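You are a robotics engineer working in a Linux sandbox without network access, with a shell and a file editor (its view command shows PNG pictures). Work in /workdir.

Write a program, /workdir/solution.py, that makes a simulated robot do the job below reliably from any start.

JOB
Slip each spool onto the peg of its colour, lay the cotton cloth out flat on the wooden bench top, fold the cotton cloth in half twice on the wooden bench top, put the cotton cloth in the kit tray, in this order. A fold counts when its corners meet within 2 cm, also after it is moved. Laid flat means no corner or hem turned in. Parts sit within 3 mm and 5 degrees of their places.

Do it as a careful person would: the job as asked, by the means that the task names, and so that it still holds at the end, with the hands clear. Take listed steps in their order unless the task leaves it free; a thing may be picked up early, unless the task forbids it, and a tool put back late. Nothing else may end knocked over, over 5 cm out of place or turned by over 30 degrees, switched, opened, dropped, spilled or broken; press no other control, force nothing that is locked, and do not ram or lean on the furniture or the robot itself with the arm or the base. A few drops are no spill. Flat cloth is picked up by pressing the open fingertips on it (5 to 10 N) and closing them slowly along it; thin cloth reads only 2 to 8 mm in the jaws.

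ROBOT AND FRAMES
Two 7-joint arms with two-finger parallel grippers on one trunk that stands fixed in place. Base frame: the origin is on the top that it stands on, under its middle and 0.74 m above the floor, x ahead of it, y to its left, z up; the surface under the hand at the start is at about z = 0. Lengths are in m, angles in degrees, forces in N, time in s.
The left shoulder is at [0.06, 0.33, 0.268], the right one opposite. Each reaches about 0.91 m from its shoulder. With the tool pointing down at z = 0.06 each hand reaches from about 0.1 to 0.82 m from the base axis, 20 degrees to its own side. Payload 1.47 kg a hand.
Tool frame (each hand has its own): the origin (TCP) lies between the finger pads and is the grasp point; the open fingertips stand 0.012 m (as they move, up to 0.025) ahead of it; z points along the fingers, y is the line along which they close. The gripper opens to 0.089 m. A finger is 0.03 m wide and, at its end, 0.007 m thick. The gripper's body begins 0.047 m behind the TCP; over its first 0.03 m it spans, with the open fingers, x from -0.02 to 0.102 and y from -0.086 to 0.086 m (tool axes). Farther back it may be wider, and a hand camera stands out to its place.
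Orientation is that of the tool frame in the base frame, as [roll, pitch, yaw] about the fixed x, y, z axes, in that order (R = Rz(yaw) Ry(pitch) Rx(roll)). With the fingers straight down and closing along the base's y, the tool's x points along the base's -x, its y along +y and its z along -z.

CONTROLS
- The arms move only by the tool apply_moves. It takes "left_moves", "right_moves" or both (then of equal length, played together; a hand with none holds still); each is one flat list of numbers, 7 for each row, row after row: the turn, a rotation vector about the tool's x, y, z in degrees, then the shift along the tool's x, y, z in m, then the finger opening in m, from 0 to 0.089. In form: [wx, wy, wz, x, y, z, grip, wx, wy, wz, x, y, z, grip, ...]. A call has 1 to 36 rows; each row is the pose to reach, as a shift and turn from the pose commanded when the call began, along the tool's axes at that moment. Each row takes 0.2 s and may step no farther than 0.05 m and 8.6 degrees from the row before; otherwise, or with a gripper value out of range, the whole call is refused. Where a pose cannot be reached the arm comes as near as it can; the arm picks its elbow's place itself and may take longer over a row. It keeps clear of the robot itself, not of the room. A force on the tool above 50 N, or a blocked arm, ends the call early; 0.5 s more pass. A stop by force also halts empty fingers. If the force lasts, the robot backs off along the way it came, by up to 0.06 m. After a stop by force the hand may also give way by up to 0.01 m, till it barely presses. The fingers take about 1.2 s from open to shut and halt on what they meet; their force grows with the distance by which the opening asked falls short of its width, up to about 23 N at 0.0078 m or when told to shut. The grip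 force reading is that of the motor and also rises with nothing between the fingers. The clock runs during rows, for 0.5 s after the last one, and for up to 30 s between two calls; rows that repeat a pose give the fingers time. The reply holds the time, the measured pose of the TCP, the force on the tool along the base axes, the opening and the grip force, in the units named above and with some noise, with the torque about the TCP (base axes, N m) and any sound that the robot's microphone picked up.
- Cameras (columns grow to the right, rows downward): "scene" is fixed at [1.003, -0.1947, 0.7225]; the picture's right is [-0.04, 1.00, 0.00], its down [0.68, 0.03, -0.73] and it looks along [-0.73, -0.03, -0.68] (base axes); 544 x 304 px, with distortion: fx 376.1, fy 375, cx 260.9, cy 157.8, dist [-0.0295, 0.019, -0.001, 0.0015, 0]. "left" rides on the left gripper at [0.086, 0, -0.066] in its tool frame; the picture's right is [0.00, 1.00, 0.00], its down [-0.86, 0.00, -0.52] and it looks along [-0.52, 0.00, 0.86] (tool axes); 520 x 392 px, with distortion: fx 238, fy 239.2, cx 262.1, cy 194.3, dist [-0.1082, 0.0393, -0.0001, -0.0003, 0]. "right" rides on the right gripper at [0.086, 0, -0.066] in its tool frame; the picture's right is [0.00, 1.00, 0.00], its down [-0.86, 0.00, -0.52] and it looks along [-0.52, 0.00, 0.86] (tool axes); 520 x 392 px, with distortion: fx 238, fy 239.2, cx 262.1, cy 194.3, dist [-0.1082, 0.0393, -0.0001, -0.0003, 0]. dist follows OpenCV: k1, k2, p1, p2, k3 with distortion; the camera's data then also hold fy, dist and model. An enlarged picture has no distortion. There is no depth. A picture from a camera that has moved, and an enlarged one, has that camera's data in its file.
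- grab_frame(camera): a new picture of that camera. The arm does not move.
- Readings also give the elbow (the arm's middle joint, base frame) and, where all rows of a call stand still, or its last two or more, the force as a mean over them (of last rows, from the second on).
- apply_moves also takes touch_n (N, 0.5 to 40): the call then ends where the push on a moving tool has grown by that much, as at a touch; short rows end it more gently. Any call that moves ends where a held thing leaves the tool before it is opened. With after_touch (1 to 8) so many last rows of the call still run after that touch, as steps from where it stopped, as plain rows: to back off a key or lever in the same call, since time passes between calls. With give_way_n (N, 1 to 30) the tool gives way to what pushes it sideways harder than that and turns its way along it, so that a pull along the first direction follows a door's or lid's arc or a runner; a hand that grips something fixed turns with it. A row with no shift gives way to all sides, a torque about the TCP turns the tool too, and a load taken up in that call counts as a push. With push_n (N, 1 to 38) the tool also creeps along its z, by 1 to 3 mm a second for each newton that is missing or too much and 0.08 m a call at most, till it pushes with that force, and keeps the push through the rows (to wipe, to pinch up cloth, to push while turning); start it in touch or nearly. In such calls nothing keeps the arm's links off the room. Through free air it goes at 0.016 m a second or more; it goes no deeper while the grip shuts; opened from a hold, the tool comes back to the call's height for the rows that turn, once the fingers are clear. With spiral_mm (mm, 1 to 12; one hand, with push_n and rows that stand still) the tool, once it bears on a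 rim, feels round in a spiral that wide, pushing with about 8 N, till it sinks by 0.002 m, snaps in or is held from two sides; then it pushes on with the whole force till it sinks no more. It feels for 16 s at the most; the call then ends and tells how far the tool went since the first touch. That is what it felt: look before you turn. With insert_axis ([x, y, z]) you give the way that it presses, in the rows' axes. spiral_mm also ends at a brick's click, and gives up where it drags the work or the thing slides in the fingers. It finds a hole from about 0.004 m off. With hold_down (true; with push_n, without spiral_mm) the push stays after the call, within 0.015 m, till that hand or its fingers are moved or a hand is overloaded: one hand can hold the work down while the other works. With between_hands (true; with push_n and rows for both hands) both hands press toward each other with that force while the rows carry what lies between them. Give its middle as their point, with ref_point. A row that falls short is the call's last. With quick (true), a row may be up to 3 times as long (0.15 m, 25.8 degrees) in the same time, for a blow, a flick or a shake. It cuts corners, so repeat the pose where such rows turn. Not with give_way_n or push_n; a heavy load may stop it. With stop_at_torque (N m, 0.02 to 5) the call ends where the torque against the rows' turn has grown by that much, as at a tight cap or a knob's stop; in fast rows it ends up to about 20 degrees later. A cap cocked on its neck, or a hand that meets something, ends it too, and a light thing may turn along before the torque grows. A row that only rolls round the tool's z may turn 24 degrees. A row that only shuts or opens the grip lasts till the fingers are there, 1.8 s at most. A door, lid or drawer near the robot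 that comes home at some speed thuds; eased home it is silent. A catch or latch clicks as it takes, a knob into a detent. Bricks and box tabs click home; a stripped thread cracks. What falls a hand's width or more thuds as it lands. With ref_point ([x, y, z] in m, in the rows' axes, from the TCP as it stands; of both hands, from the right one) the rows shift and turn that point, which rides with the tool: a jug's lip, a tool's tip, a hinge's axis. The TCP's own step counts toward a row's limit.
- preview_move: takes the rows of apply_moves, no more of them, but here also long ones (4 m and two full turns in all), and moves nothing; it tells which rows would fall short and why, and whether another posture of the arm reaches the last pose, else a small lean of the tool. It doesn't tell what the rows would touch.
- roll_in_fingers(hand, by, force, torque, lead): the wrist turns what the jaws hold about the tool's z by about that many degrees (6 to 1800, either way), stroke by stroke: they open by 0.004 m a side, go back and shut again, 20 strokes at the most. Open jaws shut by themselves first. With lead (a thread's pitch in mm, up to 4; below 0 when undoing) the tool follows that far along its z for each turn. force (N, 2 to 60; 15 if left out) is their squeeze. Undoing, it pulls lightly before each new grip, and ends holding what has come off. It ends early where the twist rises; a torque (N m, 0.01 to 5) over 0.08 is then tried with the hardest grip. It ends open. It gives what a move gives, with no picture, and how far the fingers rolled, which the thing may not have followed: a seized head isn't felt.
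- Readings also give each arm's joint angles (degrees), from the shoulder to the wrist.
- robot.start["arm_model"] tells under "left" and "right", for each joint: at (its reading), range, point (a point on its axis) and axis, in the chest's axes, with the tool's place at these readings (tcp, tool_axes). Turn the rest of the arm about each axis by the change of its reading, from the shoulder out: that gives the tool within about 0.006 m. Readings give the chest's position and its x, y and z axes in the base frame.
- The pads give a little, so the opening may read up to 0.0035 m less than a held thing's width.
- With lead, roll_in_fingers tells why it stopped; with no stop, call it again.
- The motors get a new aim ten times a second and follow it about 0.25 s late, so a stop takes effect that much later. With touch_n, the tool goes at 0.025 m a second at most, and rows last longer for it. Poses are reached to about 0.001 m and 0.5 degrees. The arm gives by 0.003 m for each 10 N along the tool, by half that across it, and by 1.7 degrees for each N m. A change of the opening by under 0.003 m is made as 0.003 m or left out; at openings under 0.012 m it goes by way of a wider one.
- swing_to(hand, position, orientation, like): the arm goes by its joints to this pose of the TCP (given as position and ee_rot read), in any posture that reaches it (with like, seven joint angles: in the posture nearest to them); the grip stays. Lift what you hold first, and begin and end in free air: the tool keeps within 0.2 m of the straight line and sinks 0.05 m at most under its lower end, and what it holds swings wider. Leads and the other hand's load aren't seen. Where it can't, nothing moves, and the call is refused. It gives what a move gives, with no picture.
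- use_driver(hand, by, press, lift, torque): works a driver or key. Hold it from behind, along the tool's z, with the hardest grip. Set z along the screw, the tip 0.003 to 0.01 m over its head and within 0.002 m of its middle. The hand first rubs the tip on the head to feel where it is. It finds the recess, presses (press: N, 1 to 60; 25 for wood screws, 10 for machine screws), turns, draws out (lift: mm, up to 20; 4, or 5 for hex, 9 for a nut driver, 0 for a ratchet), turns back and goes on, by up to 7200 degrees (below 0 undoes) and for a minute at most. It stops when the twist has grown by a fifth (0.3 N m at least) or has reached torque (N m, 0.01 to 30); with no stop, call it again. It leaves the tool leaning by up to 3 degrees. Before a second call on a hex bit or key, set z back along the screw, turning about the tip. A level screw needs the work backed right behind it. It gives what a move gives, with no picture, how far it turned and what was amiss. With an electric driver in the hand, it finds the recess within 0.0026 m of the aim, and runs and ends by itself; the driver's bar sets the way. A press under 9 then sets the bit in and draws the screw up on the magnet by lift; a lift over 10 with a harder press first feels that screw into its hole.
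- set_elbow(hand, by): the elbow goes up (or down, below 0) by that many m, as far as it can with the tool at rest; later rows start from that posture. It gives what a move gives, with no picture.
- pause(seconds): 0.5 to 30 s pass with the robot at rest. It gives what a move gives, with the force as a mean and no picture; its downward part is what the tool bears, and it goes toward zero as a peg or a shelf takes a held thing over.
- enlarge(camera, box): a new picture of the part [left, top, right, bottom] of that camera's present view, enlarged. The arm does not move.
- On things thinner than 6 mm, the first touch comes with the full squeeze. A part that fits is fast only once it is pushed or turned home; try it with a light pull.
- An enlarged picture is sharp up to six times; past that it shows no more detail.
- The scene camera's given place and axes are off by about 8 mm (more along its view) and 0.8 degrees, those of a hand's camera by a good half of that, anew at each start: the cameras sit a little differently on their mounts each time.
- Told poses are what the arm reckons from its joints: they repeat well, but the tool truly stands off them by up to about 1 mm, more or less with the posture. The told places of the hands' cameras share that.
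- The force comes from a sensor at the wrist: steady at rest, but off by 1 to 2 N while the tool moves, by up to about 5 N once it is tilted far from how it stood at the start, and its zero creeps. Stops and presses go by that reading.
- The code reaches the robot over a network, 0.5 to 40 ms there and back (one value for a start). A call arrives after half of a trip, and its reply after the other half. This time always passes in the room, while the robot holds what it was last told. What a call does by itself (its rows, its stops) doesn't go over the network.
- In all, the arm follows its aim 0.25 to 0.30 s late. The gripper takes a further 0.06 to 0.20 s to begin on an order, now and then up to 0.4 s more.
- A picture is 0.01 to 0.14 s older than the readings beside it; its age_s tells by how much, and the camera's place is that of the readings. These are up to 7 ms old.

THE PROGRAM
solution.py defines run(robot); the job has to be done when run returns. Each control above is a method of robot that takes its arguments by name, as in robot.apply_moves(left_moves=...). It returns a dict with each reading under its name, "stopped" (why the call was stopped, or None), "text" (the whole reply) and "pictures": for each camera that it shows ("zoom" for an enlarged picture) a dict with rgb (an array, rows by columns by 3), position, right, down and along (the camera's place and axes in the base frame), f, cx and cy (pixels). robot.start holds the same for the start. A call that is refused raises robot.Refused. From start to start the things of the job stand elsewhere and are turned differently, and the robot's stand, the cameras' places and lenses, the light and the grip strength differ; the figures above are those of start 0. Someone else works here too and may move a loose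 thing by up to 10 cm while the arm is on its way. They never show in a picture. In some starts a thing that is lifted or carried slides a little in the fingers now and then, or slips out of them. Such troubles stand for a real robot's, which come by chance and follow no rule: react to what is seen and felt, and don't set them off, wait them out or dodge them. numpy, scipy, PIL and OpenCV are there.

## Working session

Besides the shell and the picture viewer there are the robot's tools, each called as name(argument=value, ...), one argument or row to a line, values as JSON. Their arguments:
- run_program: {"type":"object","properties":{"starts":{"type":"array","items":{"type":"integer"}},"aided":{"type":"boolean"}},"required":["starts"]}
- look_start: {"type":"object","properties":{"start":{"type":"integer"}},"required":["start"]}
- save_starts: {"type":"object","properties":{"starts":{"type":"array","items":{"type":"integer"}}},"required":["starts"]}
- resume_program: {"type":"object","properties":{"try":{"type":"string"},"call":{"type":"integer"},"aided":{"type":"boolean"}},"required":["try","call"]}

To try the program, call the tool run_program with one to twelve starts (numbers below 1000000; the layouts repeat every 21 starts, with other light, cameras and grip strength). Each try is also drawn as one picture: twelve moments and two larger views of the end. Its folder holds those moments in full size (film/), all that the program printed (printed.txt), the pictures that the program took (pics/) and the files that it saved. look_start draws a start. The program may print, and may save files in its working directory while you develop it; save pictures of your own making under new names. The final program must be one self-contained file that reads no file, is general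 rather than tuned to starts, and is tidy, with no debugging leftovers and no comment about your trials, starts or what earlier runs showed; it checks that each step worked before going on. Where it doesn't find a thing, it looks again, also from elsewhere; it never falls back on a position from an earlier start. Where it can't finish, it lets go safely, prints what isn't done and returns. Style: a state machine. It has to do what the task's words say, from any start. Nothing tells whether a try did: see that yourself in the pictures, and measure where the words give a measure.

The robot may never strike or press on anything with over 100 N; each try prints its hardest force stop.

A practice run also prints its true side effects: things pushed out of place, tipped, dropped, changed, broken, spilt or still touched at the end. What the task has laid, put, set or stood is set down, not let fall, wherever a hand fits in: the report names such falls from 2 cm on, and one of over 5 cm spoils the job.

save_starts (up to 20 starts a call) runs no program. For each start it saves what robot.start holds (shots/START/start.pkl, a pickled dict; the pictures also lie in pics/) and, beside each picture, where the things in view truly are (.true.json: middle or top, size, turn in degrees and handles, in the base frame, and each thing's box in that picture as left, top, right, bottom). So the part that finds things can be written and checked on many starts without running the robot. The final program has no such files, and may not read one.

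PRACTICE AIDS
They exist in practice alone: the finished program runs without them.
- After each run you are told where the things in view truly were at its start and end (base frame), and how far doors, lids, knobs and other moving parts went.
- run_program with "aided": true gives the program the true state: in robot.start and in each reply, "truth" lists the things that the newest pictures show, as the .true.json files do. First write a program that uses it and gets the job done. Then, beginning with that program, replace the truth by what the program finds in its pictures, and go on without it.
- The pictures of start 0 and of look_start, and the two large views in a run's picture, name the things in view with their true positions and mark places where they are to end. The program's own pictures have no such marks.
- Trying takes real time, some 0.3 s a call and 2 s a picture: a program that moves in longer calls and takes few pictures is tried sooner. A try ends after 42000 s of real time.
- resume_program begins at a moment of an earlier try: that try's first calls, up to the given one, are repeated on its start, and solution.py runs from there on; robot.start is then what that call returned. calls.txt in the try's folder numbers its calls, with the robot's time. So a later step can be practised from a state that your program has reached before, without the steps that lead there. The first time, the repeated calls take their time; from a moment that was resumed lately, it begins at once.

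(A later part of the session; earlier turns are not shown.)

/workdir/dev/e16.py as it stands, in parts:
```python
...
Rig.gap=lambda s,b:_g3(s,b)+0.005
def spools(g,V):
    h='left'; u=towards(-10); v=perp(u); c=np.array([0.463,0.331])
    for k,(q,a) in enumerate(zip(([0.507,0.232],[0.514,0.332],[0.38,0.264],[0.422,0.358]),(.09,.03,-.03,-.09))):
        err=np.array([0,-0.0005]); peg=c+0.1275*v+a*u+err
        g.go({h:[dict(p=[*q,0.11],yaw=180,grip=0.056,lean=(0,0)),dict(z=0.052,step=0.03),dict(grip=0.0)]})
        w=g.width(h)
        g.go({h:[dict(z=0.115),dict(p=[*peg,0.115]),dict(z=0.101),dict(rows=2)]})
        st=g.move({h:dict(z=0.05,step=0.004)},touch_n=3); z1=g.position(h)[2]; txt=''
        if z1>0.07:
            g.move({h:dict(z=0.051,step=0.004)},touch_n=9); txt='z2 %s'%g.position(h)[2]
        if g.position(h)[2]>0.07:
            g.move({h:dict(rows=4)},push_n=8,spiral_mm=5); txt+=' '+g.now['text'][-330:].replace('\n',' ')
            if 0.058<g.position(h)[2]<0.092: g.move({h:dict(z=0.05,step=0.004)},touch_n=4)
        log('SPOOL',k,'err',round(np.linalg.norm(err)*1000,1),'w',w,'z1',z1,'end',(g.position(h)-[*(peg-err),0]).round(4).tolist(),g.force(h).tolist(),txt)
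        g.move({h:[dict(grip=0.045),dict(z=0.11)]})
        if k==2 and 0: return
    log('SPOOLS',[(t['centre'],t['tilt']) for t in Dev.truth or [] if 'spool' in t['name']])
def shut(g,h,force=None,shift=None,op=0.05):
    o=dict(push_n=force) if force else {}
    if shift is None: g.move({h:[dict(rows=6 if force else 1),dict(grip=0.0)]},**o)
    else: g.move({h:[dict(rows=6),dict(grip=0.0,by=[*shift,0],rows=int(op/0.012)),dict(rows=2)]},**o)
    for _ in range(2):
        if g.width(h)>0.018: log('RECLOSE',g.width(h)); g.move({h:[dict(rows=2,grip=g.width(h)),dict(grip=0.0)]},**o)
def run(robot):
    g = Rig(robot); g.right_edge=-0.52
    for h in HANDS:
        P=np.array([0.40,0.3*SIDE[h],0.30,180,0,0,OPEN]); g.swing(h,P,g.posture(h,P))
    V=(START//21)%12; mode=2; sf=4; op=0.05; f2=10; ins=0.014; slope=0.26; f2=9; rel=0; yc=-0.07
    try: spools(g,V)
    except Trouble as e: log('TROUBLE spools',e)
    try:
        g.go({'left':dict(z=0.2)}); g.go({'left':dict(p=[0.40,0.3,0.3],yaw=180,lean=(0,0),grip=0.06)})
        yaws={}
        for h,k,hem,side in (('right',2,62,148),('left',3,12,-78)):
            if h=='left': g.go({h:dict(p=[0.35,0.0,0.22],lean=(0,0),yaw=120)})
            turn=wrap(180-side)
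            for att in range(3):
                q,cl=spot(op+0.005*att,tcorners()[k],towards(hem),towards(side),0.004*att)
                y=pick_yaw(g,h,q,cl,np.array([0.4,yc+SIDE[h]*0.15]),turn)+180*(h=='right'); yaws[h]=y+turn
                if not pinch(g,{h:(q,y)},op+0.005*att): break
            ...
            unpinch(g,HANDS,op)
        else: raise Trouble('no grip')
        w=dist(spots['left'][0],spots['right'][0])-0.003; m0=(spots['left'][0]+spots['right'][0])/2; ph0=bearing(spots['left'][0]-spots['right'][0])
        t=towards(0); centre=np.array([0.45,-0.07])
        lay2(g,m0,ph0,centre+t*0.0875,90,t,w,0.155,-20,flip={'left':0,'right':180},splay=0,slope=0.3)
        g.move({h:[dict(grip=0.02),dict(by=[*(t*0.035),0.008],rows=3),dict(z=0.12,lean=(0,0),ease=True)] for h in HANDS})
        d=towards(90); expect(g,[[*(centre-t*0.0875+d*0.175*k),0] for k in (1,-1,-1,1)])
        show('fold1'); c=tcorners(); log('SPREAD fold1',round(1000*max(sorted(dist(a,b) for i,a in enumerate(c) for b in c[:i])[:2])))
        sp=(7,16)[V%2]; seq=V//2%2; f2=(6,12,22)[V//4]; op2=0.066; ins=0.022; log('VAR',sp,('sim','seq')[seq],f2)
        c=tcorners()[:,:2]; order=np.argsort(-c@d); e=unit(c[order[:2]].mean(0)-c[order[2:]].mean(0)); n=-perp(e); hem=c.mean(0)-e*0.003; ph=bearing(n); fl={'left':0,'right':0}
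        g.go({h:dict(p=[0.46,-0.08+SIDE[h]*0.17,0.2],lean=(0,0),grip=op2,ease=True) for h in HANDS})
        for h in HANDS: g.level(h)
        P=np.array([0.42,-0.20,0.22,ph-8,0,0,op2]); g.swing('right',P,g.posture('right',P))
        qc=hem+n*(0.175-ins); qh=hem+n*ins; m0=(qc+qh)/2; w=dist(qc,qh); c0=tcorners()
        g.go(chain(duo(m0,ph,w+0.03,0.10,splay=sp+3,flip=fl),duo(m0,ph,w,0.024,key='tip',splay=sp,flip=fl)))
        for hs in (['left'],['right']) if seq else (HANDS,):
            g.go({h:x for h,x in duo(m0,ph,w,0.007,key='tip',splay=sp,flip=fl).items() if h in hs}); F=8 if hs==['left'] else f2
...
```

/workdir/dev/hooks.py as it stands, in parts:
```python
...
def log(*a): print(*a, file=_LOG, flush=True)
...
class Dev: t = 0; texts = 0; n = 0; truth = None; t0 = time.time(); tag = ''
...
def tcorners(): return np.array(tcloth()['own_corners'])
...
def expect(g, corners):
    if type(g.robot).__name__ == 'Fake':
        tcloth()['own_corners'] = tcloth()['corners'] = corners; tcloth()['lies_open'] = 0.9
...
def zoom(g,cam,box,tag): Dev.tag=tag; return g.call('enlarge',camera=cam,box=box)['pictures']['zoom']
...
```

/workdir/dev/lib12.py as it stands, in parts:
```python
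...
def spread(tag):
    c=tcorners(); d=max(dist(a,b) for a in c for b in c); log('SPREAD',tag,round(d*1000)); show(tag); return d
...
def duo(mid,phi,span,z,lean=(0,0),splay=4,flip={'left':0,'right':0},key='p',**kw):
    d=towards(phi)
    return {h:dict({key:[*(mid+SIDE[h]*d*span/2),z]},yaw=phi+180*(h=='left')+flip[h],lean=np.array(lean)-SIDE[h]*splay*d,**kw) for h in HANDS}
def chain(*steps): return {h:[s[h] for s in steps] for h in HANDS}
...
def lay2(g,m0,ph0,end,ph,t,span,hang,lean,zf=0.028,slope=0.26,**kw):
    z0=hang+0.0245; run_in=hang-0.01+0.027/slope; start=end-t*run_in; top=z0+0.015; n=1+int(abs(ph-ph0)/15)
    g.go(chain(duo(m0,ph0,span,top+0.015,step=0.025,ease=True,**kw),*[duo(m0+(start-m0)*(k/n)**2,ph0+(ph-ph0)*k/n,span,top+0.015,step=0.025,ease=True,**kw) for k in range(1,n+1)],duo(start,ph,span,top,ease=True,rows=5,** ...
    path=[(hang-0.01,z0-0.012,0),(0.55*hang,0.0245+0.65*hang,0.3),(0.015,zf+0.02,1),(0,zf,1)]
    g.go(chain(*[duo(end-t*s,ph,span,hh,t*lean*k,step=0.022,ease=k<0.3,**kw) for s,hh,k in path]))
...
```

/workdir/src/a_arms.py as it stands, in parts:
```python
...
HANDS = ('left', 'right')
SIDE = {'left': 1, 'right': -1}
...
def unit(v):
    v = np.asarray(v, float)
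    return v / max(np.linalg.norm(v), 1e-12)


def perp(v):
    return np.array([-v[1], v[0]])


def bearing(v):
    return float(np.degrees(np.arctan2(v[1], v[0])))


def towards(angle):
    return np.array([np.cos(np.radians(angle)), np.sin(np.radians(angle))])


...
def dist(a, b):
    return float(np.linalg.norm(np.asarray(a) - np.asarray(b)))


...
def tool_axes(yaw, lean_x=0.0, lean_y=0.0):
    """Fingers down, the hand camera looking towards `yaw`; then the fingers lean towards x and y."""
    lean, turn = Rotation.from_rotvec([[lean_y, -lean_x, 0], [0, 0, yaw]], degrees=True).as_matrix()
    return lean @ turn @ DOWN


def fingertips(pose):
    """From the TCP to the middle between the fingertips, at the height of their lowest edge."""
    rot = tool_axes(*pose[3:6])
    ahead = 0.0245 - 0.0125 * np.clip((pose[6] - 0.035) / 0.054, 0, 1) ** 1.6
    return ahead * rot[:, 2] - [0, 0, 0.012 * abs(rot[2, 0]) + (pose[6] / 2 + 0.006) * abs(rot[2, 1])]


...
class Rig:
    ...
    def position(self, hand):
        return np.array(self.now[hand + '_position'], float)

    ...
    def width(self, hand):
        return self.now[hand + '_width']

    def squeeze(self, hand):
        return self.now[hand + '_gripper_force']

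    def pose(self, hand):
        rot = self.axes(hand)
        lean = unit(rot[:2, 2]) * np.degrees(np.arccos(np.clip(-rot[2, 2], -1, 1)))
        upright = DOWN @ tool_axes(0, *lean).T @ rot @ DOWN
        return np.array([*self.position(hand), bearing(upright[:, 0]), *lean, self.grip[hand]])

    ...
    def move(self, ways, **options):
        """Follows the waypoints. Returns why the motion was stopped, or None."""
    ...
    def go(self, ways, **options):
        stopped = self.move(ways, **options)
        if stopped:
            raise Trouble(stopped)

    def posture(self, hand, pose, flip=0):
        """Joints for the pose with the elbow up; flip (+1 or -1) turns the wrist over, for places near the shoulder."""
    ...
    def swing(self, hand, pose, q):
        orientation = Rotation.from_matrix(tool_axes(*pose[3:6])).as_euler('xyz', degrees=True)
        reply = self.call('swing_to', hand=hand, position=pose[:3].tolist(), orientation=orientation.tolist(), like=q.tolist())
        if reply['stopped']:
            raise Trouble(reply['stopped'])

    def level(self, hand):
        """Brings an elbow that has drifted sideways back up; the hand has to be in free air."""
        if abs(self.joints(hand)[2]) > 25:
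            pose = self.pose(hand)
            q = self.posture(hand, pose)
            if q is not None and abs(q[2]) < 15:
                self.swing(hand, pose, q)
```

```bash
cd /workdir
python3 - <<'EOF'
s=open('dev/e16.py').read()
head=s[:s.index("        sp=(7,16)[V%2]")]
head=head.replace("""    try: spools(g,V)
    except Trouble as e: log('TROUBLE spools',e)
""","").replace("g.go({'left':dict(z=0.2)}); g.go({'left':dict(p=[0.40,0.3,0.3],yaw=180,lean=(0,0),grip=0.06)})","pass")
head=head[:head.index("def spools")]+head[head.index("def shut"):]
tail='''        sp=9; op2,mid2,sh=((.066,0,.003),(.066,0,0),(.058,0,0),(.075,.035,0),(.066,.026,0),(.085,.045,0))[V//2]; ln=(-20,-38)[V%2]; ins=0.020; F=7; log('VAR',op2,mid2,sh,ln)
        c=tcorners()[:,:2]; order=np.argsort(-c@d); e=unit(c[order[:2]].mean(0)-c[order[2:]].mean(0)); n=-perp(e); hem=c.mean(0)-e*sh; ph=bearing(n); fl={'left':0,'right':0}
        g.go({h:dict(p=[0.46,-0.08+SIDE[h]*0.17,0.2],lean=(0,0),grip=op2,ease=True) for h in HANDS})
        for h in HANDS: g.level(h)
        P=np.array([0.42,-0.20,0.22,ph-8,0,0,op2]); g.swing('right',P,g.posture('right',P))
        qc=hem+n*(0.175-ins); qh=hem+n*ins; m0=(qc+qh)/2; w=dist(qc,qh); c0=tcorners()
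        def peek(tag,hs=('right',)):
            for h in hs: zoom(g,h,[172,160,352,300],tag+h[0])
            dd=(tcorners()-c0)[:,:2]; log('SKIM',tag,(dd@e*1000).round().tolist(),(dd@n*1000).round().tolist(),[(g.width(h),g.squeeze(h)) for h in HANDS])
        g.go(chain(duo(m0,ph,w+0.03,0.10,splay=sp+3,flip=fl),duo(m0,ph,w,0.024,key='tip',splay=sp,flip=fl),duo(m0,ph,w,0.007,key='tip',splay=sp,flip=fl)))
        g.move({h:[dict(rows=6),dict(grip=mid2)] for h in HANDS},push_n=F); peek('a',HANDS)
        if mid2:
            zs={h:0.0015-fingertips(np.r_[g.pose(h)[:6],0.0])[2]+0.0015 for h in HANDS}
            g.move({h:[dict(z=zs[h]+0.001,rows=2),dict(grip=0.0)] for h in HANDS}); peek('b')
        g.move({h:dict(by=[0,0,0.006],grip=0.0,rows=2) for h in HANDS})
        for _ in range(2):
            bad=[h for h in HANDS if g.width(h)>0.009]
            if not bad: break
            peek('j'); g.move({h:[dict(grip=0.028),dict(by=[0,0,-0.003],rows=2)] for h in bad}); peek('o'); g.move({h:[dict(rows=1),dict(grip=0.0)] for h in bad}); peek('r'); g.move({h:dict(by=[0,0,0.003],grip=0.0,rows=2) for h in bad})
        for h in HANDS: log('PINCH1',0,0,'w',g.width(h),g.squeeze(h))
        t=towards(90); centre=np.array([0.42,-0.03]); hang=0.148
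        lay2(g,m0,ph,centre+t*(0.0875-0.01),0,t,w-0.001,hang,ln,zf=0.031,splay=sp,slope=slope,flip=fl); spread('down2'); peek('d')
        expect(g,[[*(centre-towards(0)*0.0875-t*0.0875),0]]*4); h='left'; held=g.pose(h); up=-tool_axes(*held[3:6])[:,2]
        g.move({h:[dict(grip=0.028),dict(by=-tool_axes(*g.pose(h)[3:6])[:,2]*0.04,rows=3),dict(z=0.12,lean=-SIDE[h]*towards(0)*12)] for h in HANDS}); peek('u')
        g.go({'left':dict(by=[0,0.1,0.08],lean=(0,0),ease=True)}); g.go({'right':dict(p=[0.40,-0.2,0.25],lean=(0,0))})
        g.go({h:dict(p=[0.42,centre[1]+0.05,0.30],yaw=180,lean=(12,0),ease=True,grip=0.06)}); zoom(g,h,[110,10,410,236],'fold2'); spread('fold2')
        opr=0.04; g.go({h:[dict(p=held[:3]+up*0.07,yaw=held[3],lean=held[4:6],grip=opr),dict(p=held[:3]+up*0.03)]}); peek('g',['left'])
        zt=max(held[2],0.002-fingertips(np.r_[held[:6],opr])[2]); g.go({h:dict(p=[*held[:2],zt],step=0.015)})
        g.move({h:[dict(rows=1),dict(grip=0.0,z=held[2]-0.001,rows=4),dict(rows=2)]}); peek('h',['left'])
        g.move({h:dict(by=[0,0,0.015],grip=0.0,rows=2)}); log('PINCH1',0,0,'w',g.width(h),g.squeeze(h)); spread('lifted')
        zc=0.072; y=held[3]; dg=towards(45)
        here=g.position(h)[:2]; goal=np.array([0.458,0.30])+towards(52)*0.095; turn=lambda a:dict(yaw=y+a-45,lean=-25*towards(a+20))
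        g.go({h:[dict(p=[*(here+dg*0.01),zc],step=0.02),dict(p=[*(here+towards(75)*0.05),zc],**turn(65),step=0.025),dict(p=[0.45,0.20,zc],**turn(80),step=0.025),dict(p=[*(goal-towards(50)*0.11),zc],**turn(55),step=0.025)]}); spread('mid')
        g.go({h:[dict(p=[*(goal-towards(40)*0.04),0.065],**turn(38),step=0.02),dict(tip=[*goal,0.012],step=0.015)]}); spread('down3')
        g.move({h:[dict(grip=0.03,rows=2),dict(by=[0,0,0.03],rows=2),dict(z=0.14,lean=(0,0))]})
        g.go({h:dict(p=[0.42,0.29,0.36],yaw=180,lean=(10,0),ease=True,grip=0.06)}); zoom(g,h,[110,10,410,236],'fold3'); spread('carried')
    except Trouble as e:
        import traceback; log('TROUBLE',e,traceback.format_exc().split('\\n')[1])
    log('real',time.time()-Dev.t0)
'''
open('dev/e17.py','w').write(head+tail)
EOF
cat src/a_arms.py dev/hooks.py dev/lib12.py dev/e17.py > solution.py; cat dev/dry.py dev/fake.py dev/spr.py dev/off.py dev/tags.py
```

```text
import sys,time; sys.path.insert(0,'/workdir/dev')
from fake import *
n=int(sys.argv[1]); ns=load(n); f=Fake(n%21 if n>39 else n,ns); t=time.time(); ns['run'](f); print('cpu',time.time()-t); print(open('log.txt').read()[-int(sys.argv[2]) if len(sys.argv)>2 else -3000:])
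# kinematic stand-in for the robot, to catch planning errors offline
import pickle,numpy as np,json,glob,os,sys
from scipy.spatial.transform import Rotation
class Fake:
    class Refused(Exception): pass
    def __init__(s,n,ns):
        s.start=pickle.load(open(f'/workdir/shots/{n}/start.pkl','rb')); s.ns=ns
        s.start['truth']=json.load(open(f'/workdir/shots/{n}/pics/000_scene.true.json'))['things']
        s.r=dict(s.start); s.r['pictures']={}
        s.arm={h:ns['Arm'](h,s.start['arm_model'][h],np.array(s.start['chest position'])) for h in ('left','right')}
    def _set(s,h,p,R,q):
        s.r[h+'_position']=list(p); s.r[h+'_ee_rot']=list(Rotation.from_matrix(R).as_euler('xyz',degrees=True)); s.r[h+'_joint angles']=list(q)
    def swing_to(s,hand,position,orientation,like):
        s._set(hand,position,Rotation.from_euler('xyz',orientation,degrees=True).as_matrix(),like); s.r['time_s']+=3.5; return dict(s.r)
    def apply_moves(s,left_moves=None,right_moves=None,**o):
        for h,m in (('left',left_moves),('right',right_moves)):
            if m is None: continue
            m=np.array(m).reshape(-1,7); p0=np.array(s.r[h+'_position']); R0=Rotation.from_euler('xyz',s.r[h+'_ee_rot'],degrees=True).as_matrix(); q=np.array(s.r[h+'_joint angles'])
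            pp,Rp=p0,R0
            for row in m:
                p=p0+R0@row[3:6]; R=R0@Rotation.from_rotvec(row[:3],degrees=True).as_matrix()
                assert np.linalg.norm(p-pp)<=0.05 and s.ns['turn_between'](R,Rp)<=8.6,('row too long',np.linalg.norm(p-pp),s.ns['turn_between'](R,Rp))
                q2=s.arm[h].inverse(q,p,R,30); q=q if q2 is None else q2; pp,Rp=p,R
            s._set(h,p,R,q); s.r[h+'_width']=max(m[-1,6],0.002); s.r[h+'_gripper_force']=22 if m[-1,6]==0 else 0
        s.r['time_s']=round(s.r['time_s']+0.5+0.2*(len(left_moves or right_moves)//7),1); return dict(s.r)
    def set_elbow(s,hand,by):
        p=np.array(s.r[hand+'_position']); R=Rotation.from_euler('xyz',s.r[hand+'_ee_rot'],degrees=True).as_matrix(); q=np.array(s.r[hand+'_joint angles'])
        for _ in range(60):
            q2=q.copy(); q2[2]*=0.8; q2=s.arm[hand].inverse(q2,p,R,30); q=q if q2 is None else q2
        s._set(hand,p,R,q); s.r['time_s']+=2; return dict(s.r)
    def pause(s,seconds): return dict(s.r)
    def grab_frame(s,camera): return dict(stopped=None,pictures={camera:s.start['pictures'][camera]})
    def enlarge(s,camera,box): return dict(stopped=None,pictures={'zoom':s.start['pictures'][camera]})
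def load(n,path='/workdir/solution.py'):
    os.makedirs(f'/tmp/start{n}',exist_ok=True); os.chdir(f'/tmp/start{n}')
    ns={}; exec(compile(open(path).read(),path,'exec'),ns); return ns
import sys,glob,re
run=sys.argv[1]
for d in sorted(glob.glob(f'runs/{run}_start*'),key=lambda d:int(d.split('start')[-1])):
    out=[d.split('start')[-1]]
    for l in open(d+'/log.txt'):
        w=l.split()
        if l.startswith('VAR'): out.append(' '.join(w[1:]))
        if l.startswith('TRUE flat'): out.append('flat'+w[-2])
        if l.startswith('PINCH1'): out.append('w=%s/%s'%(w[-2],w[-1]))
        if l.startswith('SPREAD'): out.append(w[1][:5]+':'+w[2])
        if l.startswith('CARRY'): out.append('\n    '+' '.join(w[1:3]))
        if l.startswith(('TROUBLE','RECLOSE')): out.append(l.strip()[:90])
    print(*out)
import sys,glob,numpy as np
run=sys.argv[1]; tag=sys.argv[2]; nth=int(sys.argv[3]); a=np.radians(float(sys.argv[4]))
t=np.array([np.cos(a),np.sin(a)]); n=np.array([t[1],-t[0]])
for d in sorted(glob.glob(f'runs/{run}_start*'),key=lambda d:int(d.split('start')[-1])):
    L=[l.split() for l in open(d+'/log.txt') if l.startswith('TRUE '+tag+' ')]
    if len(L)<=max(nth,0): continue
    c=np.array([[float(x) for x in w.split(',')] for w in L[nth][4:8]]); r=c[:,:2]-c[3,:2]
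    print(d.split('start')[-1],'order 1,2,3,0: t',(r@t)[[1,2,3,0]].round().astype(int),'n',(r@n)[[1,2,3,0]].round().astype(int),'z',c[[1,2,3,0],2].astype(int),'max',round(max(np.linalg.norm(p-q) for p in c for q in c)))
import sys,glob,cv2,numpy as np,pickle,os
# tags.py RUN starts(comma|all) tag[,tag] cols scale
run,starts,tags,cols,sc=sys.argv[1],sys.argv[2],sys.argv[3].split(','),int(sys.argv[4]),float(sys.argv[5])
ds=sorted(glob.glob(f'runs/{run}_start*'),key=lambda d:int(d.split('start')[-1])) if starts=='all' else [f'runs/{run}_start{s}' for s in starts.split(',')]
ims=[]
for d in ds:
    fs=sorted(f for t in tags for f in glob.glob(f'{d}/k*_{t}*.pkl'))
    row=[]
    for f in fs:
        x=pickle.load(open(f,'rb'))['pic']['rgb'][...,::-1]; x=cv2.copyMakeBorder(x[:392,:520],0,392-min(392,x.shape[0]),0,0,0)
        x=cv2.resize(x,None,fx=sc,fy=sc,interpolation=cv2.INTER_AREA)
        cv2.putText(x,d.split('start')[-1]+' '+os.path.basename(f)[1:-4],(3,13),0,0.42,(0,0,255),1); row.append(x)
    if cols<0:
        row=row[:-cols]
        while row and len(row)<-cols: row.append(row[0]*0)
    ims+=row
cols=abs(cols)
while len(ims)%cols: ims.append(ims[0]*0)
cv2.imwrite('dev/v.png',np.vstack([np.hstack(ims[i:i+cols]) for i in range(0,len(ims),cols)])); print(len(ims))
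```

```bash
cd /workdir; for s in 20 41 146 251; do python3 dev/dry.py $s 100000 | grep -E "TROUBLE|WHY|cpu|VAR|real|Error" ; done; python3 dev/dry.py 251 600
```

```text
cpu 1.1855380535125732
VAR 0.066 0 0.003 -20
real 1.1906275749206543
cpu 1.2192010879516602
VAR 0.066 0 0.003 -38
real 1.2220580577850342
cpu 1.223773717880249
VAR 0.075 0.035 0 -20
real 1.2267756462097168
cpu 1.3502919673919678
VAR 0.085 0.045 0 -38
real 1.3532655239105225
cpu 0.9931144714355469
8,0 332,-118,0 332,-118,0 0.9 0.084
  [72] t=160.4 l p=[0.522, 0.3836, 0.0387] o=[173, -13, -21] F=[0.0, 0.0, 0.0] w=0.002 gf=22 j=[-17, 28, 3, 111, 18, 60, -33]  
SPREAD down3 0
TRUE down3 call 72 332,-118,0 332,-118,0 332,-118,0 332,-118,0 0.9 0.084
  [73] t=162.5 l p=[0.522, 0.3836, 0.14] o=[173, 0, 0] F=[0.0, 0.0, 0.0] w=0.03 gf=0 j=[-7, 6, 1, 126, 0, 49, -14]  
  [74] t=164.2 l p=[0.42, 0.29, 0.36] o=[-180, 8, 0] F=[0.0, 0.0, 0.0] w=0.06 gf=0 j=[-3, -29, 7, 124, 3, 77, 3]  
SPREAD carried 0
TRUE carried call 75 332,-118,0 332,-118,0 332,-118,0 332,-118,0 0.9 0.084
real 0.9953513145446777
```

```bash
cd /workdir; python3 - <<'EOF'
s=open('dev/e16.py').read(); t=open('dev/e17.py').read()
sp=s[s.index("def spools"):s.index("def shut")]
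t=t.replace("def shut",sp+"def shut").replace("    try:\n        pass\n","    try: spools(g,V)\n    except Trouble as e: log('TROUBLE spools',e)\n    try:\n        g.go({'left':dict(z=0.2)}); g.go({'left':dict(p=[0.40,0.3,0.3],yaw=180,lean=(0,0),grip=0.06)})\n")
open('dev/e17.py','w').write(t)
EOF
cat src/a_arms.py dev/hooks.py dev/lib12.py dev/e17.py > solution.py; python3 dev/dry.py 83 100000 | grep -E "TROUBLE|WHY|cpu|VAR|real|Error|SPOOL " | cut -c1-100
```

```text
cpu 1.4030559062957764
SPOOL 0 err 0.5 w 0.002 z1 0.04999999999999997 end [-0.0, -0.0005, 0.05] [0.0, 0.0, 0.0] 
SPOOL 1 err 0.5 w 0.002 z1 0.049999999999999954 end [-0.0, -0.0005, 0.05] [0.0, 0.0, 0.0] 
SPOOL 2 err 0.5 w 0.002 z1 0.049999999999999954 end [0.0, -0.0005, 0.05] [0.0, 0.0, 0.0] 
SPOOL 3 err 0.5 w 0.002 z1 0.049999999999999954 end [0.0, -0.0005, 0.05] [0.0, 0.0, 0.0] 
VAR 0.066 0 0 -38
real 1.4057772159576416
```

run_program(
  starts=[20,41,62,83,104,125,146,167,188,209,230,251],
  aided=true,
)

```text
start 20: the program ran to its end; ended at 181 s after 70 calls; force stops 0; side effects: none; picture: runs/023_start20/film.png
truly, at the start (base frame, m): twine spool middle [0.507, 0.232, 0.027], turned 170.0 degrees; twine spool middle [0.514, 0.332, 0.027], turned 170.0 degrees; twine spool middle [0.38, 0.264, 0.027], turned 170.0 degrees; twine spool middle [0.422, 0.358, 0.027], turned 170.0 degrees; cotton cloth middle [0.284, -0.3, 0.026], its own corners [[0.187, -0.368, 0.001], [0.284, -0.344, 0.02], [0.389, -0.386, 0.002], [0.233, -0.181, 0.001]], 28% lying open; wooden bench top top [0.218, 0.18, 0.0], turned 90.0 degrees; kit tray top [0.458, 0.3, 0.006], turned -10.0 degrees; kit tray middle [0.463, 0.331, 0.025], turned -10.0 degrees
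truly, at the end (base frame, m): twine spool middle [0.574, 0.44, 0.027], turned 167.0 degrees; twine spool middle [0.515, 0.451, 0.027], turned 170.0 degrees; twine spool middle [0.456, 0.461, 0.027], turned 170.0 degrees; twine spool middle [0.396, 0.472, 0.027], turned 165.0 degrees; cotton cloth middle [0.449, 0.294, 0.01], its own corners [[0.378, 0.212, 0.007], [0.372, 0.218, 0.019], [0.369, 0.191, 0.017], [0.398, 0.197, 0.007]], 27% lying open; wooden bench top top [0.218, 0.18, 0.0], turned 90.0 degrees; kit tray top [0.458, 0.3, 0.006], turned -10.0 degrees; kit tray middle [0.463, 0.331, 0.025], turned -10.0 degrees

start 41: the program ran to its end; ended at 182 s after 70 calls; force stops 0; side effects: none; picture: runs/023_start41/film.png
truly, at the start (base frame, m): twine spool middle [0.507, 0.232, 0.027], turned 170.0 degrees; twine spool middle [0.514, 0.332, 0.027], turned 170.0 degrees; twine spool middle [0.38, 0.264, 0.027], turned 170.0 degrees; twine spool middle [0.422, 0.358, 0.027], turned 170.0 degrees; cotton cloth middle [0.284, -0.3, 0.026], its own corners [[0.187, -0.368, 0.001], [0.284, -0.344, 0.02], [0.389, -0.386, 0.002], [0.233, -0.181, 0.001]], 28% lying open; wooden bench top top [0.218, 0.18, 0.0], turned 90.0 degrees; kit tray top [0.458, 0.3, 0.006], turned -10.0 degrees; kit tray middle [0.463, 0.331, 0.025], turned -10.0 degrees
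truly, at the end (base frame, m): twine spool middle [0.574, 0.441, 0.027], turned 169.0 degrees; twine spool middle [0.514, 0.452, 0.027], turned 170.0 degrees; twine spool middle [0.454, 0.462, 0.027], turned 170.0 degrees; twine spool middle [0.396, 0.472, 0.027], turned 170.0 degrees; cotton cloth middle [0.462, 0.278, 0.01], its own corners [[0.399, 0.192, 0.007], [0.378, 0.194, 0.024], [0.416, 0.16, 0.032], [0.411, 0.184, 0.007]], 29% lying open; wooden bench top top [0.218, 0.18, 0.0], turned 90.0 degrees; kit tray top [0.458, 0.3, 0.006], turned -10.0 degrees; kit tray middle [0.463, 0.331, 0.025], turned -10.0 degrees

start 62: the program ran to its end; ended at 183 s after 70 calls; force stops 0; side effects: none; picture: runs/023_start62/film.png
truly, at the start (base frame, m): twine spool middle [0.507, 0.232, 0.027], turned 170.0 degrees; twine spool middle [0.514, 0.332, 0.027], turned 170.0 degrees; twine spool middle [0.38, 0.264, 0.027], turned 170.0 degrees; twine spool middle [0.422, 0.358, 0.027], turned 170.0 degrees; cotton cloth middle [0.284, -0.3, 0.026], its own corners [[0.187, -0.368, 0.001], [0.284, -0.344, 0.02], [0.389, -0.386, 0.002], [0.233, -0.181, 0.001]], 28% lying open; wooden bench top top [0.218, 0.18, 0.0], turned 90.0 degrees; kit tray top [0.458, 0.3, 0.006], turned -10.0 degrees; kit tray middle [0.463, 0.331, 0.025], turned -10.0 degrees
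truly, at the end (base frame, m): twine spool middle [0.574, 0.44, 0.027], turned 170.0 degrees; twine spool middle [0.515, 0.45, 0.027], turned 165.0 degrees; twine spool middle [0.456, 0.461, 0.027], turned 170.0 degrees; twine spool middle [0.397, 0.472, 0.027], turned 170.0 degrees; cotton cloth middle [0.441, 0.302, 0.009], its own corners [[0.355, 0.239, 0.007], [0.344, 0.229, 0.018], [0.344, 0.211, 0.013], [0.363, 0.232, 0.007]], 28% lying open; wooden bench top top [0.218, 0.18, 0.0], turned 90.0 degrees; kit tray top [0.458, 0.3, 0.006], turned -10.0 degrees; kit tray middle [0.463, 0.331, 0.025], turned -10.0 degrees

start 83: the program ran to its end; ended at 185 s after 72 calls; force stops 0; side effects: none; picture: runs/023_start83/film.png
truly, at the start (base frame, m): twine spool middle [0.507, 0.232, 0.027], turned 170.0 degrees; twine spool middle [0.514, 0.332, 0.027], turned 170.0 degrees; twine spool middle [0.38, 0.264, 0.027], turned 170.0 degrees; twine spool middle [0.422, 0.358, 0.027], turned 170.0 degrees; cotton cloth middle [0.284, -0.3, 0.026], its own corners [[0.187, -0.368, 0.001], [0.284, -0.344, 0.02], [0.389, -0.386, 0.002], [0.233, -0.181, 0.001]], 28% lying open; wooden bench top top [0.218, 0.18, 0.0], turned 90.0 degrees; kit tray top [0.458, 0.3, 0.006], turned -10.0 degrees; kit tray middle [0.463, 0.331, 0.025], turned -10.0 degrees
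truly, at the end (base frame, m): twine spool middle [0.575, 0.44, 0.027], turned 170.0 degrees; twine spool middle [0.516, 0.451, 0.027], turned 169.0 degrees; twine spool middle [0.457, 0.462, 0.027], turned 167.0 degrees; twine spool middle [0.398, 0.472, 0.027], turned 169.0 degrees; cotton cloth middle [0.445, 0.295, 0.009], its own corners [[0.363, 0.229, 0.007], [0.356, 0.217, 0.02], [0.363, 0.193, 0.026], [0.37, 0.22, 0.007]], 28% lying open; wooden bench top top [0.218, 0.18, 0.0], turned 90.0 degrees; kit tray top [0.459, 0.3, 0.006], turned -10.0 degrees; kit tray middle [0.464, 0.331, 0.025], turned -10.0 degrees

start 104: the program ran to its end; ended at 194 s after 82 calls; force stops 0; side effects: none; picture: runs/023_start104/film.png
truly, at the start (base frame, m): twine spool middle [0.507, 0.232, 0.027], turned 170.0 degrees; twine spool middle [0.514, 0.332, 0.027], turned 170.0 degrees; twine spool middle [0.38, 0.264, 0.027], turned 170.0 degrees; twine spool middle [0.422, 0.358, 0.027], turned 170.0 degrees; cotton cloth middle [0.284, -0.3, 0.026], its own corners [[0.187, -0.368, 0.001], [0.284, -0.344, 0.02], [0.389, -0.386, 0.002], [0.233, -0.181, 0.001]], 28% lying open; wooden bench top top [0.218, 0.18, 0.0], turned 90.0 degrees; kit tray top [0.458, 0.3, 0.006], turned -10.0 degrees; kit tray middle [0.463, 0.331, 0.025], turned -10.0 degrees
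truly, at the end (base frame, m): twine spool middle [0.574, 0.441, 0.027], turned 170.0 degrees; twine spool middle [0.514, 0.451, 0.027], turned 169.0 degrees; twine spool middle [0.456, 0.461, 0.027], turned 170.0 degrees; twine spool middle [0.397, 0.472, 0.027], turned 170.0 degrees; cotton cloth middle [0.462, 0.301, 0.011], its own corners [[0.325, 0.262, 0.013], [0.347, 0.255, 0.015], [0.471, 0.173, 0.022], [0.509, 0.166, 0.01]], 34% lying open; wooden bench top top [0.218, 0.18, 0.0], turned 90.0 degrees; kit tray top [0.458, 0.3, 0.006], turned -10.0 degrees; kit tray middle [0.463, 0.331, 0.025], turned -10.0 degrees

start 125: the program ran to its end; ended at 175 s after 70 calls; force stops 0; side effects: none; picture: runs/023_start125/film.png
truly, at the start (base frame, m): twine spool middle [0.507, 0.232, 0.027], turned 170.0 degrees; twine spool middle [0.514, 0.332, 0.027], turned 170.0 degrees; twine spool middle [0.38, 0.264, 0.027], turned 170.0 degrees; twine spool middle [0.422, 0.358, 0.027], turned 170.0 degrees; cotton cloth middle [0.284, -0.3, 0.026], its own corners [[0.187, -0.368, 0.001], [0.284, -0.344, 0.02], [0.389, -0.386, 0.002], [0.233, -0.181, 0.001]], 28% lying open; wooden bench top top [0.218, 0.18, 0.0], turned 90.0 degrees; kit tray top [0.458, 0.3, 0.006], turned -10.0 degrees; kit tray middle [0.463, 0.331, 0.025], turned -10.0 degrees
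truly, at the end (base frame, m): twine spool middle [0.574, 0.441, 0.027], turned 170.0 degrees; twine spool middle [0.515, 0.452, 0.027], turned 170.0 degrees; twine spool middle [0.456, 0.462, 0.027], turned 169.0 degrees; twine spool middle [0.397, 0.472, 0.027], turned 169.0 degrees; cotton cloth middle [0.456, 0.291, 0.012], its own corners [[0.353, 0.238, 0.007], [0.34, 0.23, 0.015], [0.471, 0.164, 0.034], [0.448, 0.179, 0.007]], 30% lying open; wooden bench top top [0.218, 0.18, 0.0], turned 90.0 degrees; kit tray top [0.458, 0.3, 0.006], turned -10.0 degrees; kit tray middle [0.464, 0.332, 0.025], turned -10.0 degrees

start 146: the program ran to its end; ended at 189 s after 72 calls; force stops 0; side effects: none; picture: runs/023_start146/film.png
truly, at the start (base frame, m): twine spool middle [0.507, 0.232, 0.027], turned 170.0 degrees; twine spool middle [0.514, 0.332, 0.027], turned 170.0 degrees; twine spool middle [0.38, 0.264, 0.027], turned 170.0 degrees; twine spool middle [0.422, 0.358, 0.027], turned 170.0 degrees; cotton cloth middle [0.284, -0.3, 0.026], its own corners [[0.187, -0.368, 0.001], [0.284, -0.344, 0.02], [0.389, -0.386, 0.002], [0.233, -0.181, 0.001]], 28% lying open; wooden bench top top [0.218, 0.18, 0.0], turned 90.0 degrees; kit tray top [0.458, 0.3, 0.006], turned -10.0 degrees; kit tray middle [0.463, 0.331, 0.025], turned -10.0 degrees
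truly, at the end (base frame, m): twine spool middle [0.574, 0.441, 0.027], turned 170.0 degrees; twine spool middle [0.514, 0.451, 0.027], turned 169.0 degrees; twine spool middle [0.455, 0.462, 0.027], turned 170.0 degrees; twine spool middle [0.397, 0.472, 0.027], turned 169.0 degrees; cotton cloth middle [0.447, 0.298, 0.009], its own corners [[0.36, 0.225, 0.007], [0.359, 0.229, 0.02], [0.378, 0.189, 0.026], [0.367, 0.217, 0.007]], 28% lying open; wooden bench top top [0.218, 0.18, 0.0], turned 90.0 degrees; kit tray top [0.458, 0.3, 0.006], turned -10.0 degrees; kit tray middle [0.463, 0.331, 0.025], turned -10.0 degrees

start 167: the program ran to its end; ended at 178 s after 73 calls; force stops 0; side effects: none; picture: runs/023_start167/film.png
truly, at the start (base frame, m): twine spool middle [0.507, 0.232, 0.027], turned 170.0 degrees; twine spool middle [0.514, 0.332, 0.027], turned 170.0 degrees; twine spool middle [0.38, 0.264, 0.027], turned 170.0 degrees; twine spool middle [0.422, 0.358, 0.027], turned 170.0 degrees; cotton cloth middle [0.284, -0.3, 0.026], its own corners [[0.187, -0.368, 0.001], [0.284, -0.344, 0.02], [0.389, -0.386, 0.002], [0.233, -0.181, 0.001]], 28% lying open; wooden bench top top [0.218, 0.18, 0.0], turned 90.0 degrees; kit tray top [0.458, 0.3, 0.006], turned -10.0 degrees; kit tray middle [0.463, 0.331, 0.025], turned -10.0 degrees
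truly, at the end (base frame, m): twine spool middle [0.575, 0.441, 0.027], turned 169.0 degrees; twine spool middle [0.517, 0.452, 0.027], turned 169.0 degrees; twine spool middle [0.457, 0.462, 0.027], turned 168.0 degrees; twine spool middle [0.398, 0.472, 0.027], turned 169.0 degrees; cotton cloth middle [0.444, 0.3, 0.009], its own corners [[0.345, 0.216, 0.007], [0.367, 0.24, 0.019], [0.388, 0.206, 0.012], [0.348, 0.21, 0.007]], 28% lying open; wooden bench top top [0.218, 0.18, 0.0], turned 90.0 degrees; kit tray top [0.459, 0.301, 0.006], turned -10.0 degrees; kit tray middle [0.464, 0.332, 0.025], turned -10.0 degrees

start 188: the program ran to its end; ended at 187 s after 85 calls; force stops 0; side effects: none; picture: runs/023_start188/film.png
truly, at the start (base frame, m): twine spool middle [0.507, 0.232, 0.027], turned 170.0 degrees; twine spool middle [0.514, 0.332, 0.027], turned 170.0 degrees; twine spool middle [0.38, 0.264, 0.027], turned 170.0 degrees; twine spool middle [0.422, 0.358, 0.027], turned 170.0 degrees; cotton cloth middle [0.284, -0.3, 0.026], its own corners [[0.187, -0.368, 0.001], [0.284, -0.344, 0.02], [0.389, -0.386, 0.002], [0.233, -0.181, 0.001]], 28% lying open; wooden bench top top [0.218, 0.18, 0.0], turned 90.0 degrees; kit tray top [0.458, 0.3, 0.006], turned -10.0 degrees; kit tray middle [0.463, 0.331, 0.025], turned -10.0 degrees
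truly, at the end (base frame, m): twine spool middle [0.575, 0.44, 0.027], turned 167.0 degrees; twine spool middle [0.517, 0.451, 0.027], turned 169.0 degrees; twine spool middle [0.457, 0.461, 0.027], turned 167.0 degrees; twine spool middle [0.399, 0.472, 0.027], turned 169.0 degrees; cotton cloth middle [0.452, 0.304, 0.01], its own corners [[0.376, 0.22, 0.007], [0.37, 0.226, 0.019], [0.363, 0.212, 0.009], [0.383, 0.216, 0.007]], 27% lying open; wooden bench top top [0.218, 0.18, 0.0], turned 90.0 degrees; kit tray top [0.459, 0.3, 0.006], turned -10.0 degrees; kit tray middle [0.464, 0.331, 0.025], turned -10.0 degrees

start 209: the program ran to its end; ended at 186 s after 72 calls; force stops 0; side effects: none; picture: runs/023_start209/film.png
truly, at the start (base frame, m): twine spool middle [0.507, 0.232, 0.027], turned 170.0 degrees; twine spool middle [0.514, 0.332, 0.027], turned 170.0 degrees; twine spool middle [0.38, 0.264, 0.027], turned 170.0 degrees; twine spool middle [0.422, 0.358, 0.027], turned 170.0 degrees; cotton cloth middle [0.284, -0.3, 0.026], its own corners [[0.187, -0.368, 0.001], [0.284, -0.344, 0.02], [0.389, -0.386, 0.002], [0.233, -0.181, 0.001]], 28% lying open; wooden bench top top [0.218, 0.18, 0.0], turned 90.0 degrees; kit tray top [0.458, 0.3, 0.006], turned -10.0 degrees; kit tray middle [0.463, 0.331, 0.025], turned -10.0 degrees
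truly, at the end (base frame, m): twine spool middle [0.575, 0.439, 0.027], turned 169.0 degrees; twine spool middle [0.516, 0.449, 0.027], turned 170.0 degrees; twine spool middle [0.457, 0.46, 0.027], turned 170.0 degrees; twine spool middle [0.398, 0.471, 0.027], turned 169.0 degrees; cotton cloth middle [0.445, 0.297, 0.008], its own corners [[0.358, 0.235, 0.007], [0.356, 0.217, 0.02], [0.359, 0.197, 0.013], [0.364, 0.229, 0.007]], 28% lying open; wooden bench top top [0.218, 0.18, 0.0], turned 90.0 degrees; kit tray top [0.458, 0.299, 0.006], turned -10.0 degrees; kit tray middle [0.464, 0.33, 0.025], turned -10.0 degrees

start 230: the program ran to its end; ended at 187 s after 73 calls; force stops 0; side effects: none; picture: runs/023_start230/film.png
truly, at the start (base frame, m): twine spool middle [0.507, 0.232, 0.027], turned 170.0 degrees; twine spool middle [0.514, 0.332, 0.027], turned 170.0 degrees; twine spool middle [0.38, 0.264, 0.027], turned 170.0 degrees; twine spool middle [0.422, 0.358, 0.027], turned 170.0 degrees; cotton cloth middle [0.284, -0.3, 0.026], its own corners [[0.187, -0.368, 0.001], [0.284, -0.344, 0.02], [0.389, -0.386, 0.002], [0.233, -0.181, 0.001]], 28% lying open; wooden bench top top [0.218, 0.18, 0.0], turned 90.0 degrees; kit tray top [0.458, 0.3, 0.006], turned -10.0 degrees; kit tray middle [0.463, 0.331, 0.025], turned -10.0 degrees
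truly, at the end (base frame, m): twine spool middle [0.576, 0.439, 0.027], turned 169.0 degrees; twine spool middle [0.517, 0.45, 0.027], turned 169.0 degrees; twine spool middle [0.457, 0.461, 0.027], turned 170.0 degrees; twine spool middle [0.398, 0.472, 0.027], turned 165.0 degrees; cotton cloth middle [0.442, 0.298, 0.01], its own corners [[0.328, 0.226, 0.007], [0.378, 0.227, 0.019], [0.385, 0.204, 0.012], [0.353, 0.202, 0.007]], 29% lying open; wooden bench top top [0.218, 0.18, 0.0], turned 90.0 degrees; kit tray top [0.459, 0.3, 0.006], turned -10.0 degrees; kit tray middle [0.464, 0.331, 0.025], turned -10.0 degrees

start 251: the program ran to its end; ended at 214 s after 82 calls; force stops 0; side effects: none; picture: runs/023_start251/film.png
truly, at the start (base frame, m): twine spool middle [0.507, 0.232, 0.027], turned 170.0 degrees; twine spool middle [0.514, 0.332, 0.027], turned 170.0 degrees; twine spool middle [0.38, 0.264, 0.027], turned 170.0 degrees; twine spool middle [0.422, 0.358, 0.027], turned 170.0 degrees; cotton cloth middle [0.284, -0.3, 0.026], its own corners [[0.187, -0.368, 0.001], [0.284, -0.344, 0.02], [0.389, -0.386, 0.002], [0.233, -0.181, 0.001]], 28% lying open; kit tray top [0.458, 0.3, 0.006], turned -10.0 degrees; kit tray middle [0.463, 0.331, 0.025], turned -10.0 degrees
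truly, at the end (base frame, m): twine spool middle [0.575, 0.441, 0.027], turned 170.0 degrees; twine spool middle [0.514, 0.452, 0.027], turned 170.0 degrees; twine spool middle [0.456, 0.462, 0.027], turned 170.0 degrees; twine spool middle [0.397, 0.472, 0.027], turned 169.0 degrees; cotton cloth middle [0.446, 0.302, 0.009], its own corners [[0.343, 0.227, 0.007], [0.372, 0.236, 0.016], [0.397, 0.204, 0.012], [0.356, 0.205, 0.007]], 30% lying open; wooden bench top top [0.218, 0.18, 0.0], turned 90.0 degrees; kit tray top [0.458, 0.3, 0.006], turned -10.0 degrees; kit tray middle [0.463, 0.331, 0.025], turned -10.0 degrees
```

```bash
cd /workdir; python3 dev/spr.py 023; python3 dev/off.py 023 fold2 0 90; for s in 20 41 62 83 104 125 146 167 188 209 230 251; do echo $s; grep -E "^SKIM [abjor] " runs/023_start$s/log.txt | cut -c6-; done; python3 dev/tags.py 023 all ar 4 0.75
```

```text
20 flat0.96 fold1:11 0.066 0 0.003 -20 w=0.0027/28.2 w=0.0032/28.7 down2:34 fold2:35 w=0.0032/8.0 lifte:34 mid:36 down3:36 carri:36
41 flat0.95 fold1:9 0.066 0 0.003 -38 w=0.0041/11.1 w=0.0024/27.8 down2:53 fold2:51 w=0.0016/28.1 lifte:52 mid:51 down3:51 carri:52
62 flat1.0 fold1:17 0.066 0 0 -20 w=0.0041/9.8 w=0.0032/12.0 down2:28 fold2:28 w=0.0032/27.9 lifte:28 mid:29 down3:31 carri:31
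83 flat0.99 fold1:15 0.066 0 0 -38 w=0.0039/8.1 w=0.0037/3.6 down2:45 fold2:45 w=0.0023/26.7 lifte:45 mid:45 down3:42 carri:41
104 flat0.95 fold1:10 0.058 0 0 -20 w=0.0119/23.8 w=0.0021/27.8 down2:182 fold2:181 w=0.0024/5.7 lifte:183 mid:185 down3:208 carri:208
125 flat0.96 fold1:10 0.058 0 0 -38 w=0.0029/28.2 w=0.0024/4.8 down2:114 fold2:115 w=0.0024/27.5 lifte:116 mid:135 down3:148 carri:148
146 flat0.98 fold1:15 0.075 0.035 0 -20 w=0.0047/7.5 w=0.0032/4.8 down2:47 fold2:47 w=0.0027/27.5 lifte:48 mid:49 down3:45 carri:45
167 flat0.99 fold1:15 0.075 0.035 0 -38 w=0.0065/16.9 w=0.0031/6.0 down2:45 fold2:46 w=0.0029/21.8 lifte:46 mid:44 down3:44 carri:44
188 flat0.99 fold1:16 0.066 0.026 0 -20 w=0.0031/21.2 w=0.0037/21.3 down2:29 fold2:29 w=0.0031/22.3 lifte:23 mid:23 down3:21 carri:20
209 flat0.96 fold1:10 0.066 0.026 0 -38 w=0.0044/6.6 w=0.0032/4.4 down2:34 fold2:36 w=0.0023/28.0 lifte:35 mid:40 down3:38 carri:38
230 flat0.99 fold1:16 0.085 0.045 0 -20 w=0.0045/5.8 w=0.0032/7.8 down2:61 fold2:62 w=0.0029/28.3 lifte:62 mid:60 down3:61 carri:61
251 flat1.0 fold1:8 0.085 0.045 0 -38 w=0.0053/17.6 w=0.0033/4.6 down2:72 fold2:76 w=0.0023/26.6 lifte:76 mid:61 down3:59 carri:59
20 order 1,2,3,0: t [22 -3  0 18] n [-24 -33   0 -16] z [13  2  1  1] max 35
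41 order 1,2,3,0: t [ 18 -29   0  15] n [-21  -4   0  -9] z [13  1  1  1] max 51
62 order 1,2,3,0: t [  7 -16   0   8] n [-20 -22   0  -8] z [13  5  1  1] max 28
83 order 1,2,3,0: t [  0 -34   0  11] n [-14 -12   0  -7] z [15  1  1  1] max 45
104 order 1,2,3,0: t [ -39 -108    0  -23] n [-157  -20    0 -180] z [8 5 1 1] max 181
125 order 1,2,3,0: t [ 16 -37   0  23] n [-95   6   0 -87] z [12  1  4  1] max 115
146 order 1,2,3,0: t [  5 -36   0  10] n [-12   5   0  -5] z [13  1  1  1] max 47
167 order 1,2,3,0: t [  3 -30   0  13] n [-3 20  0  4] z [10  2  1  1] max 46
188 order 1,2,3,0: t [10  2  0  7] n [-19 -29   0  -7] z [13  2  1  1] max 29
209 order 1,2,3,0: t [ -1 -28   0   7] n [-3 -2  0 -6] z [21  6  1  1] max 36
230 order 1,2,3,0: t [16 -8  0 29] n [ 22  27   0 -22] z [14  5  1  1] max 62
251 order 1,2,3,0: t [ -2 -36   0  31] n [  1  24   0 -12] z [9 3 1 1] max 76
20
a [-43.0, 35.0, 27.0, -25.0] [-6.0, -12.0, -14.0, 5.0] [(0.0027, 27.7), (0.0044, 17.2)]
41
a [-30.0, 33.0, 24.0, -25.0] [3.0, -5.0, -4.0, 4.0] [(0.0041, 10.4), (0.0067, 10.1)]
62
a [-36.0, 35.0, 36.0, -32.0] [-1.0, 0.0, -1.0, -0.0] [(0.0044, 9.3), (0.0032, 12.2)]
83
a [-32.0, 25.0, 19.0, -29.0] [-1.0, -2.0, -1.0, 1.0] [(0.0044, 8.0), (0.0039, 5.8)]
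104
a [-40.0, 26.0, 24.0, -21.0] [-9.0, -6.0, -4.0, 4.0] [(0.0112, 25.4), (0.0035, 3.9)]
j [-44.0, 23.0, 22.0, -21.0] [-14.0, -5.0, -4.0, 4.0] [(0.0112, 25.5), (0.0021, 28.0)]
o [-43.0, 23.0, 21.0, -20.0] [-15.0, -5.0, -4.0, 3.0] [(0.0283, 0.0), (0.0021, 28.0)]
r [-44.0, 23.0, 21.0, -21.0] [-14.0, -4.0, -3.0, 4.0] [(0.0119, 27.9), (0.0021, 27.7)]
j [-43.0, 23.0, 21.0, -20.0] [-14.0, -4.0, -3.0, 4.0] [(0.0115, 27.8), (0.0021, 27.8)]
o [-44.0, 22.0, 20.0, -20.0] [-17.0, -5.0, -3.0, 1.0] [(0.028, 0.6), (0.0021, 27.1)]
r [-44.0, 22.0, 20.0, -21.0] [-15.0, -3.0, -2.0, 3.0] [(0.0123, 24.1), (0.0021, 28.1)]
125
a [-40.0, 24.0, 15.0, -22.0] [-8.0, -9.0, -6.0, 1.0] [(0.0029, 28.0), (0.0032, 6.3)]
146
a [-20.0, 22.0, 22.0, -19.0] [4.0, -2.0, -3.0, 4.0] [(0.0345, 1.2), (0.0348, 1.3)]
b [-36.0, 36.0, 35.0, -33.0] [2.0, -4.0, -6.0, 2.0] [(0.0107, 25.0), (0.0032, 5.0)]
167
a [-21.0, 22.0, 22.0, -16.0] [5.0, -1.0, -2.0, 6.0] [(0.0324, 1.8), (0.0343, 1.7)]
b [-34.0, 33.0, 26.0, -29.0] [-1.0, 4.0, 7.0, -0.0] [(0.0065, 17.1), (0.0031, 5.4)]
188
a [-17.0, 24.0, 23.0, -17.0] [4.0, -2.0, -3.0, 3.0] [(0.0276, 2.8), (0.0248, 1.3)]
b [-27.0, 32.0, 31.0, -25.0] [7.0, 4.0, 3.0, 6.0] [(0.0037, 22.5), (0.0136, 21.3)]
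j [-29.0, 26.0, 27.0, -25.0] [6.0, 4.0, 5.0, 7.0] [(0.0031, 21.9), (0.0136, 21.6)]
o [-28.0, 26.0, 27.0, -25.0] [8.0, 5.0, 5.0, 8.0] [(0.0031, 21.4), (0.0276, 0.1)]
r [-28.0, 26.0, 27.0, -24.0] [8.0, 4.0, 5.0, 9.0] [(0.0031, 21.4), (0.0133, 22.0)]
j [-28.0, 26.0, 27.0, -24.0] [8.0, 4.0, 5.0, 9.0] [(0.0031, 22.1), (0.0133, 22.1)]
o [-28.0, 26.0, 27.0, -24.0] [8.0, 5.0, 5.0, 9.0] [(0.0031, 22.1), (0.0279, 0.1)]
r [-40.0, 38.0, 40.0, -32.0] [-6.0, -8.0, -10.0, -1.0] [(0.0031, 21.8), (0.0037, 21.5)]
209
a [-21.0, 23.0, 23.0, -20.0] [3.0, -1.0, -3.0, 2.0] [(0.0256, 2.1), (0.0244, 1.4)]
b [-37.0, 20.0, 15.0, -28.0] [-4.0, 10.0, 12.0, 1.0] [(0.0048, 7.3), (0.0036, 4.0)]
230
a [-21.0, 23.0, 24.0, -17.0] [7.0, -3.0, -4.0, 9.0] [(0.0429, 1.4), (0.0442, 0.9)]
b [-44.0, 36.0, 28.0, -30.0] [10.0, -2.0, 2.0, 18.0] [(0.0045, 7.1), (0.0032, 7.2)]
251
a [-20.0, 24.0, 22.0, -18.0] [4.0, -2.0, -1.0, 5.0] [(0.0449, 1.7), (0.0449, 1.2)]
b [-38.0, 41.0, 25.0, -29.0] [3.0, -1.0, 5.0, 6.0] [(0.0053, 18.3), (0.0106, 23.3)]
12
```

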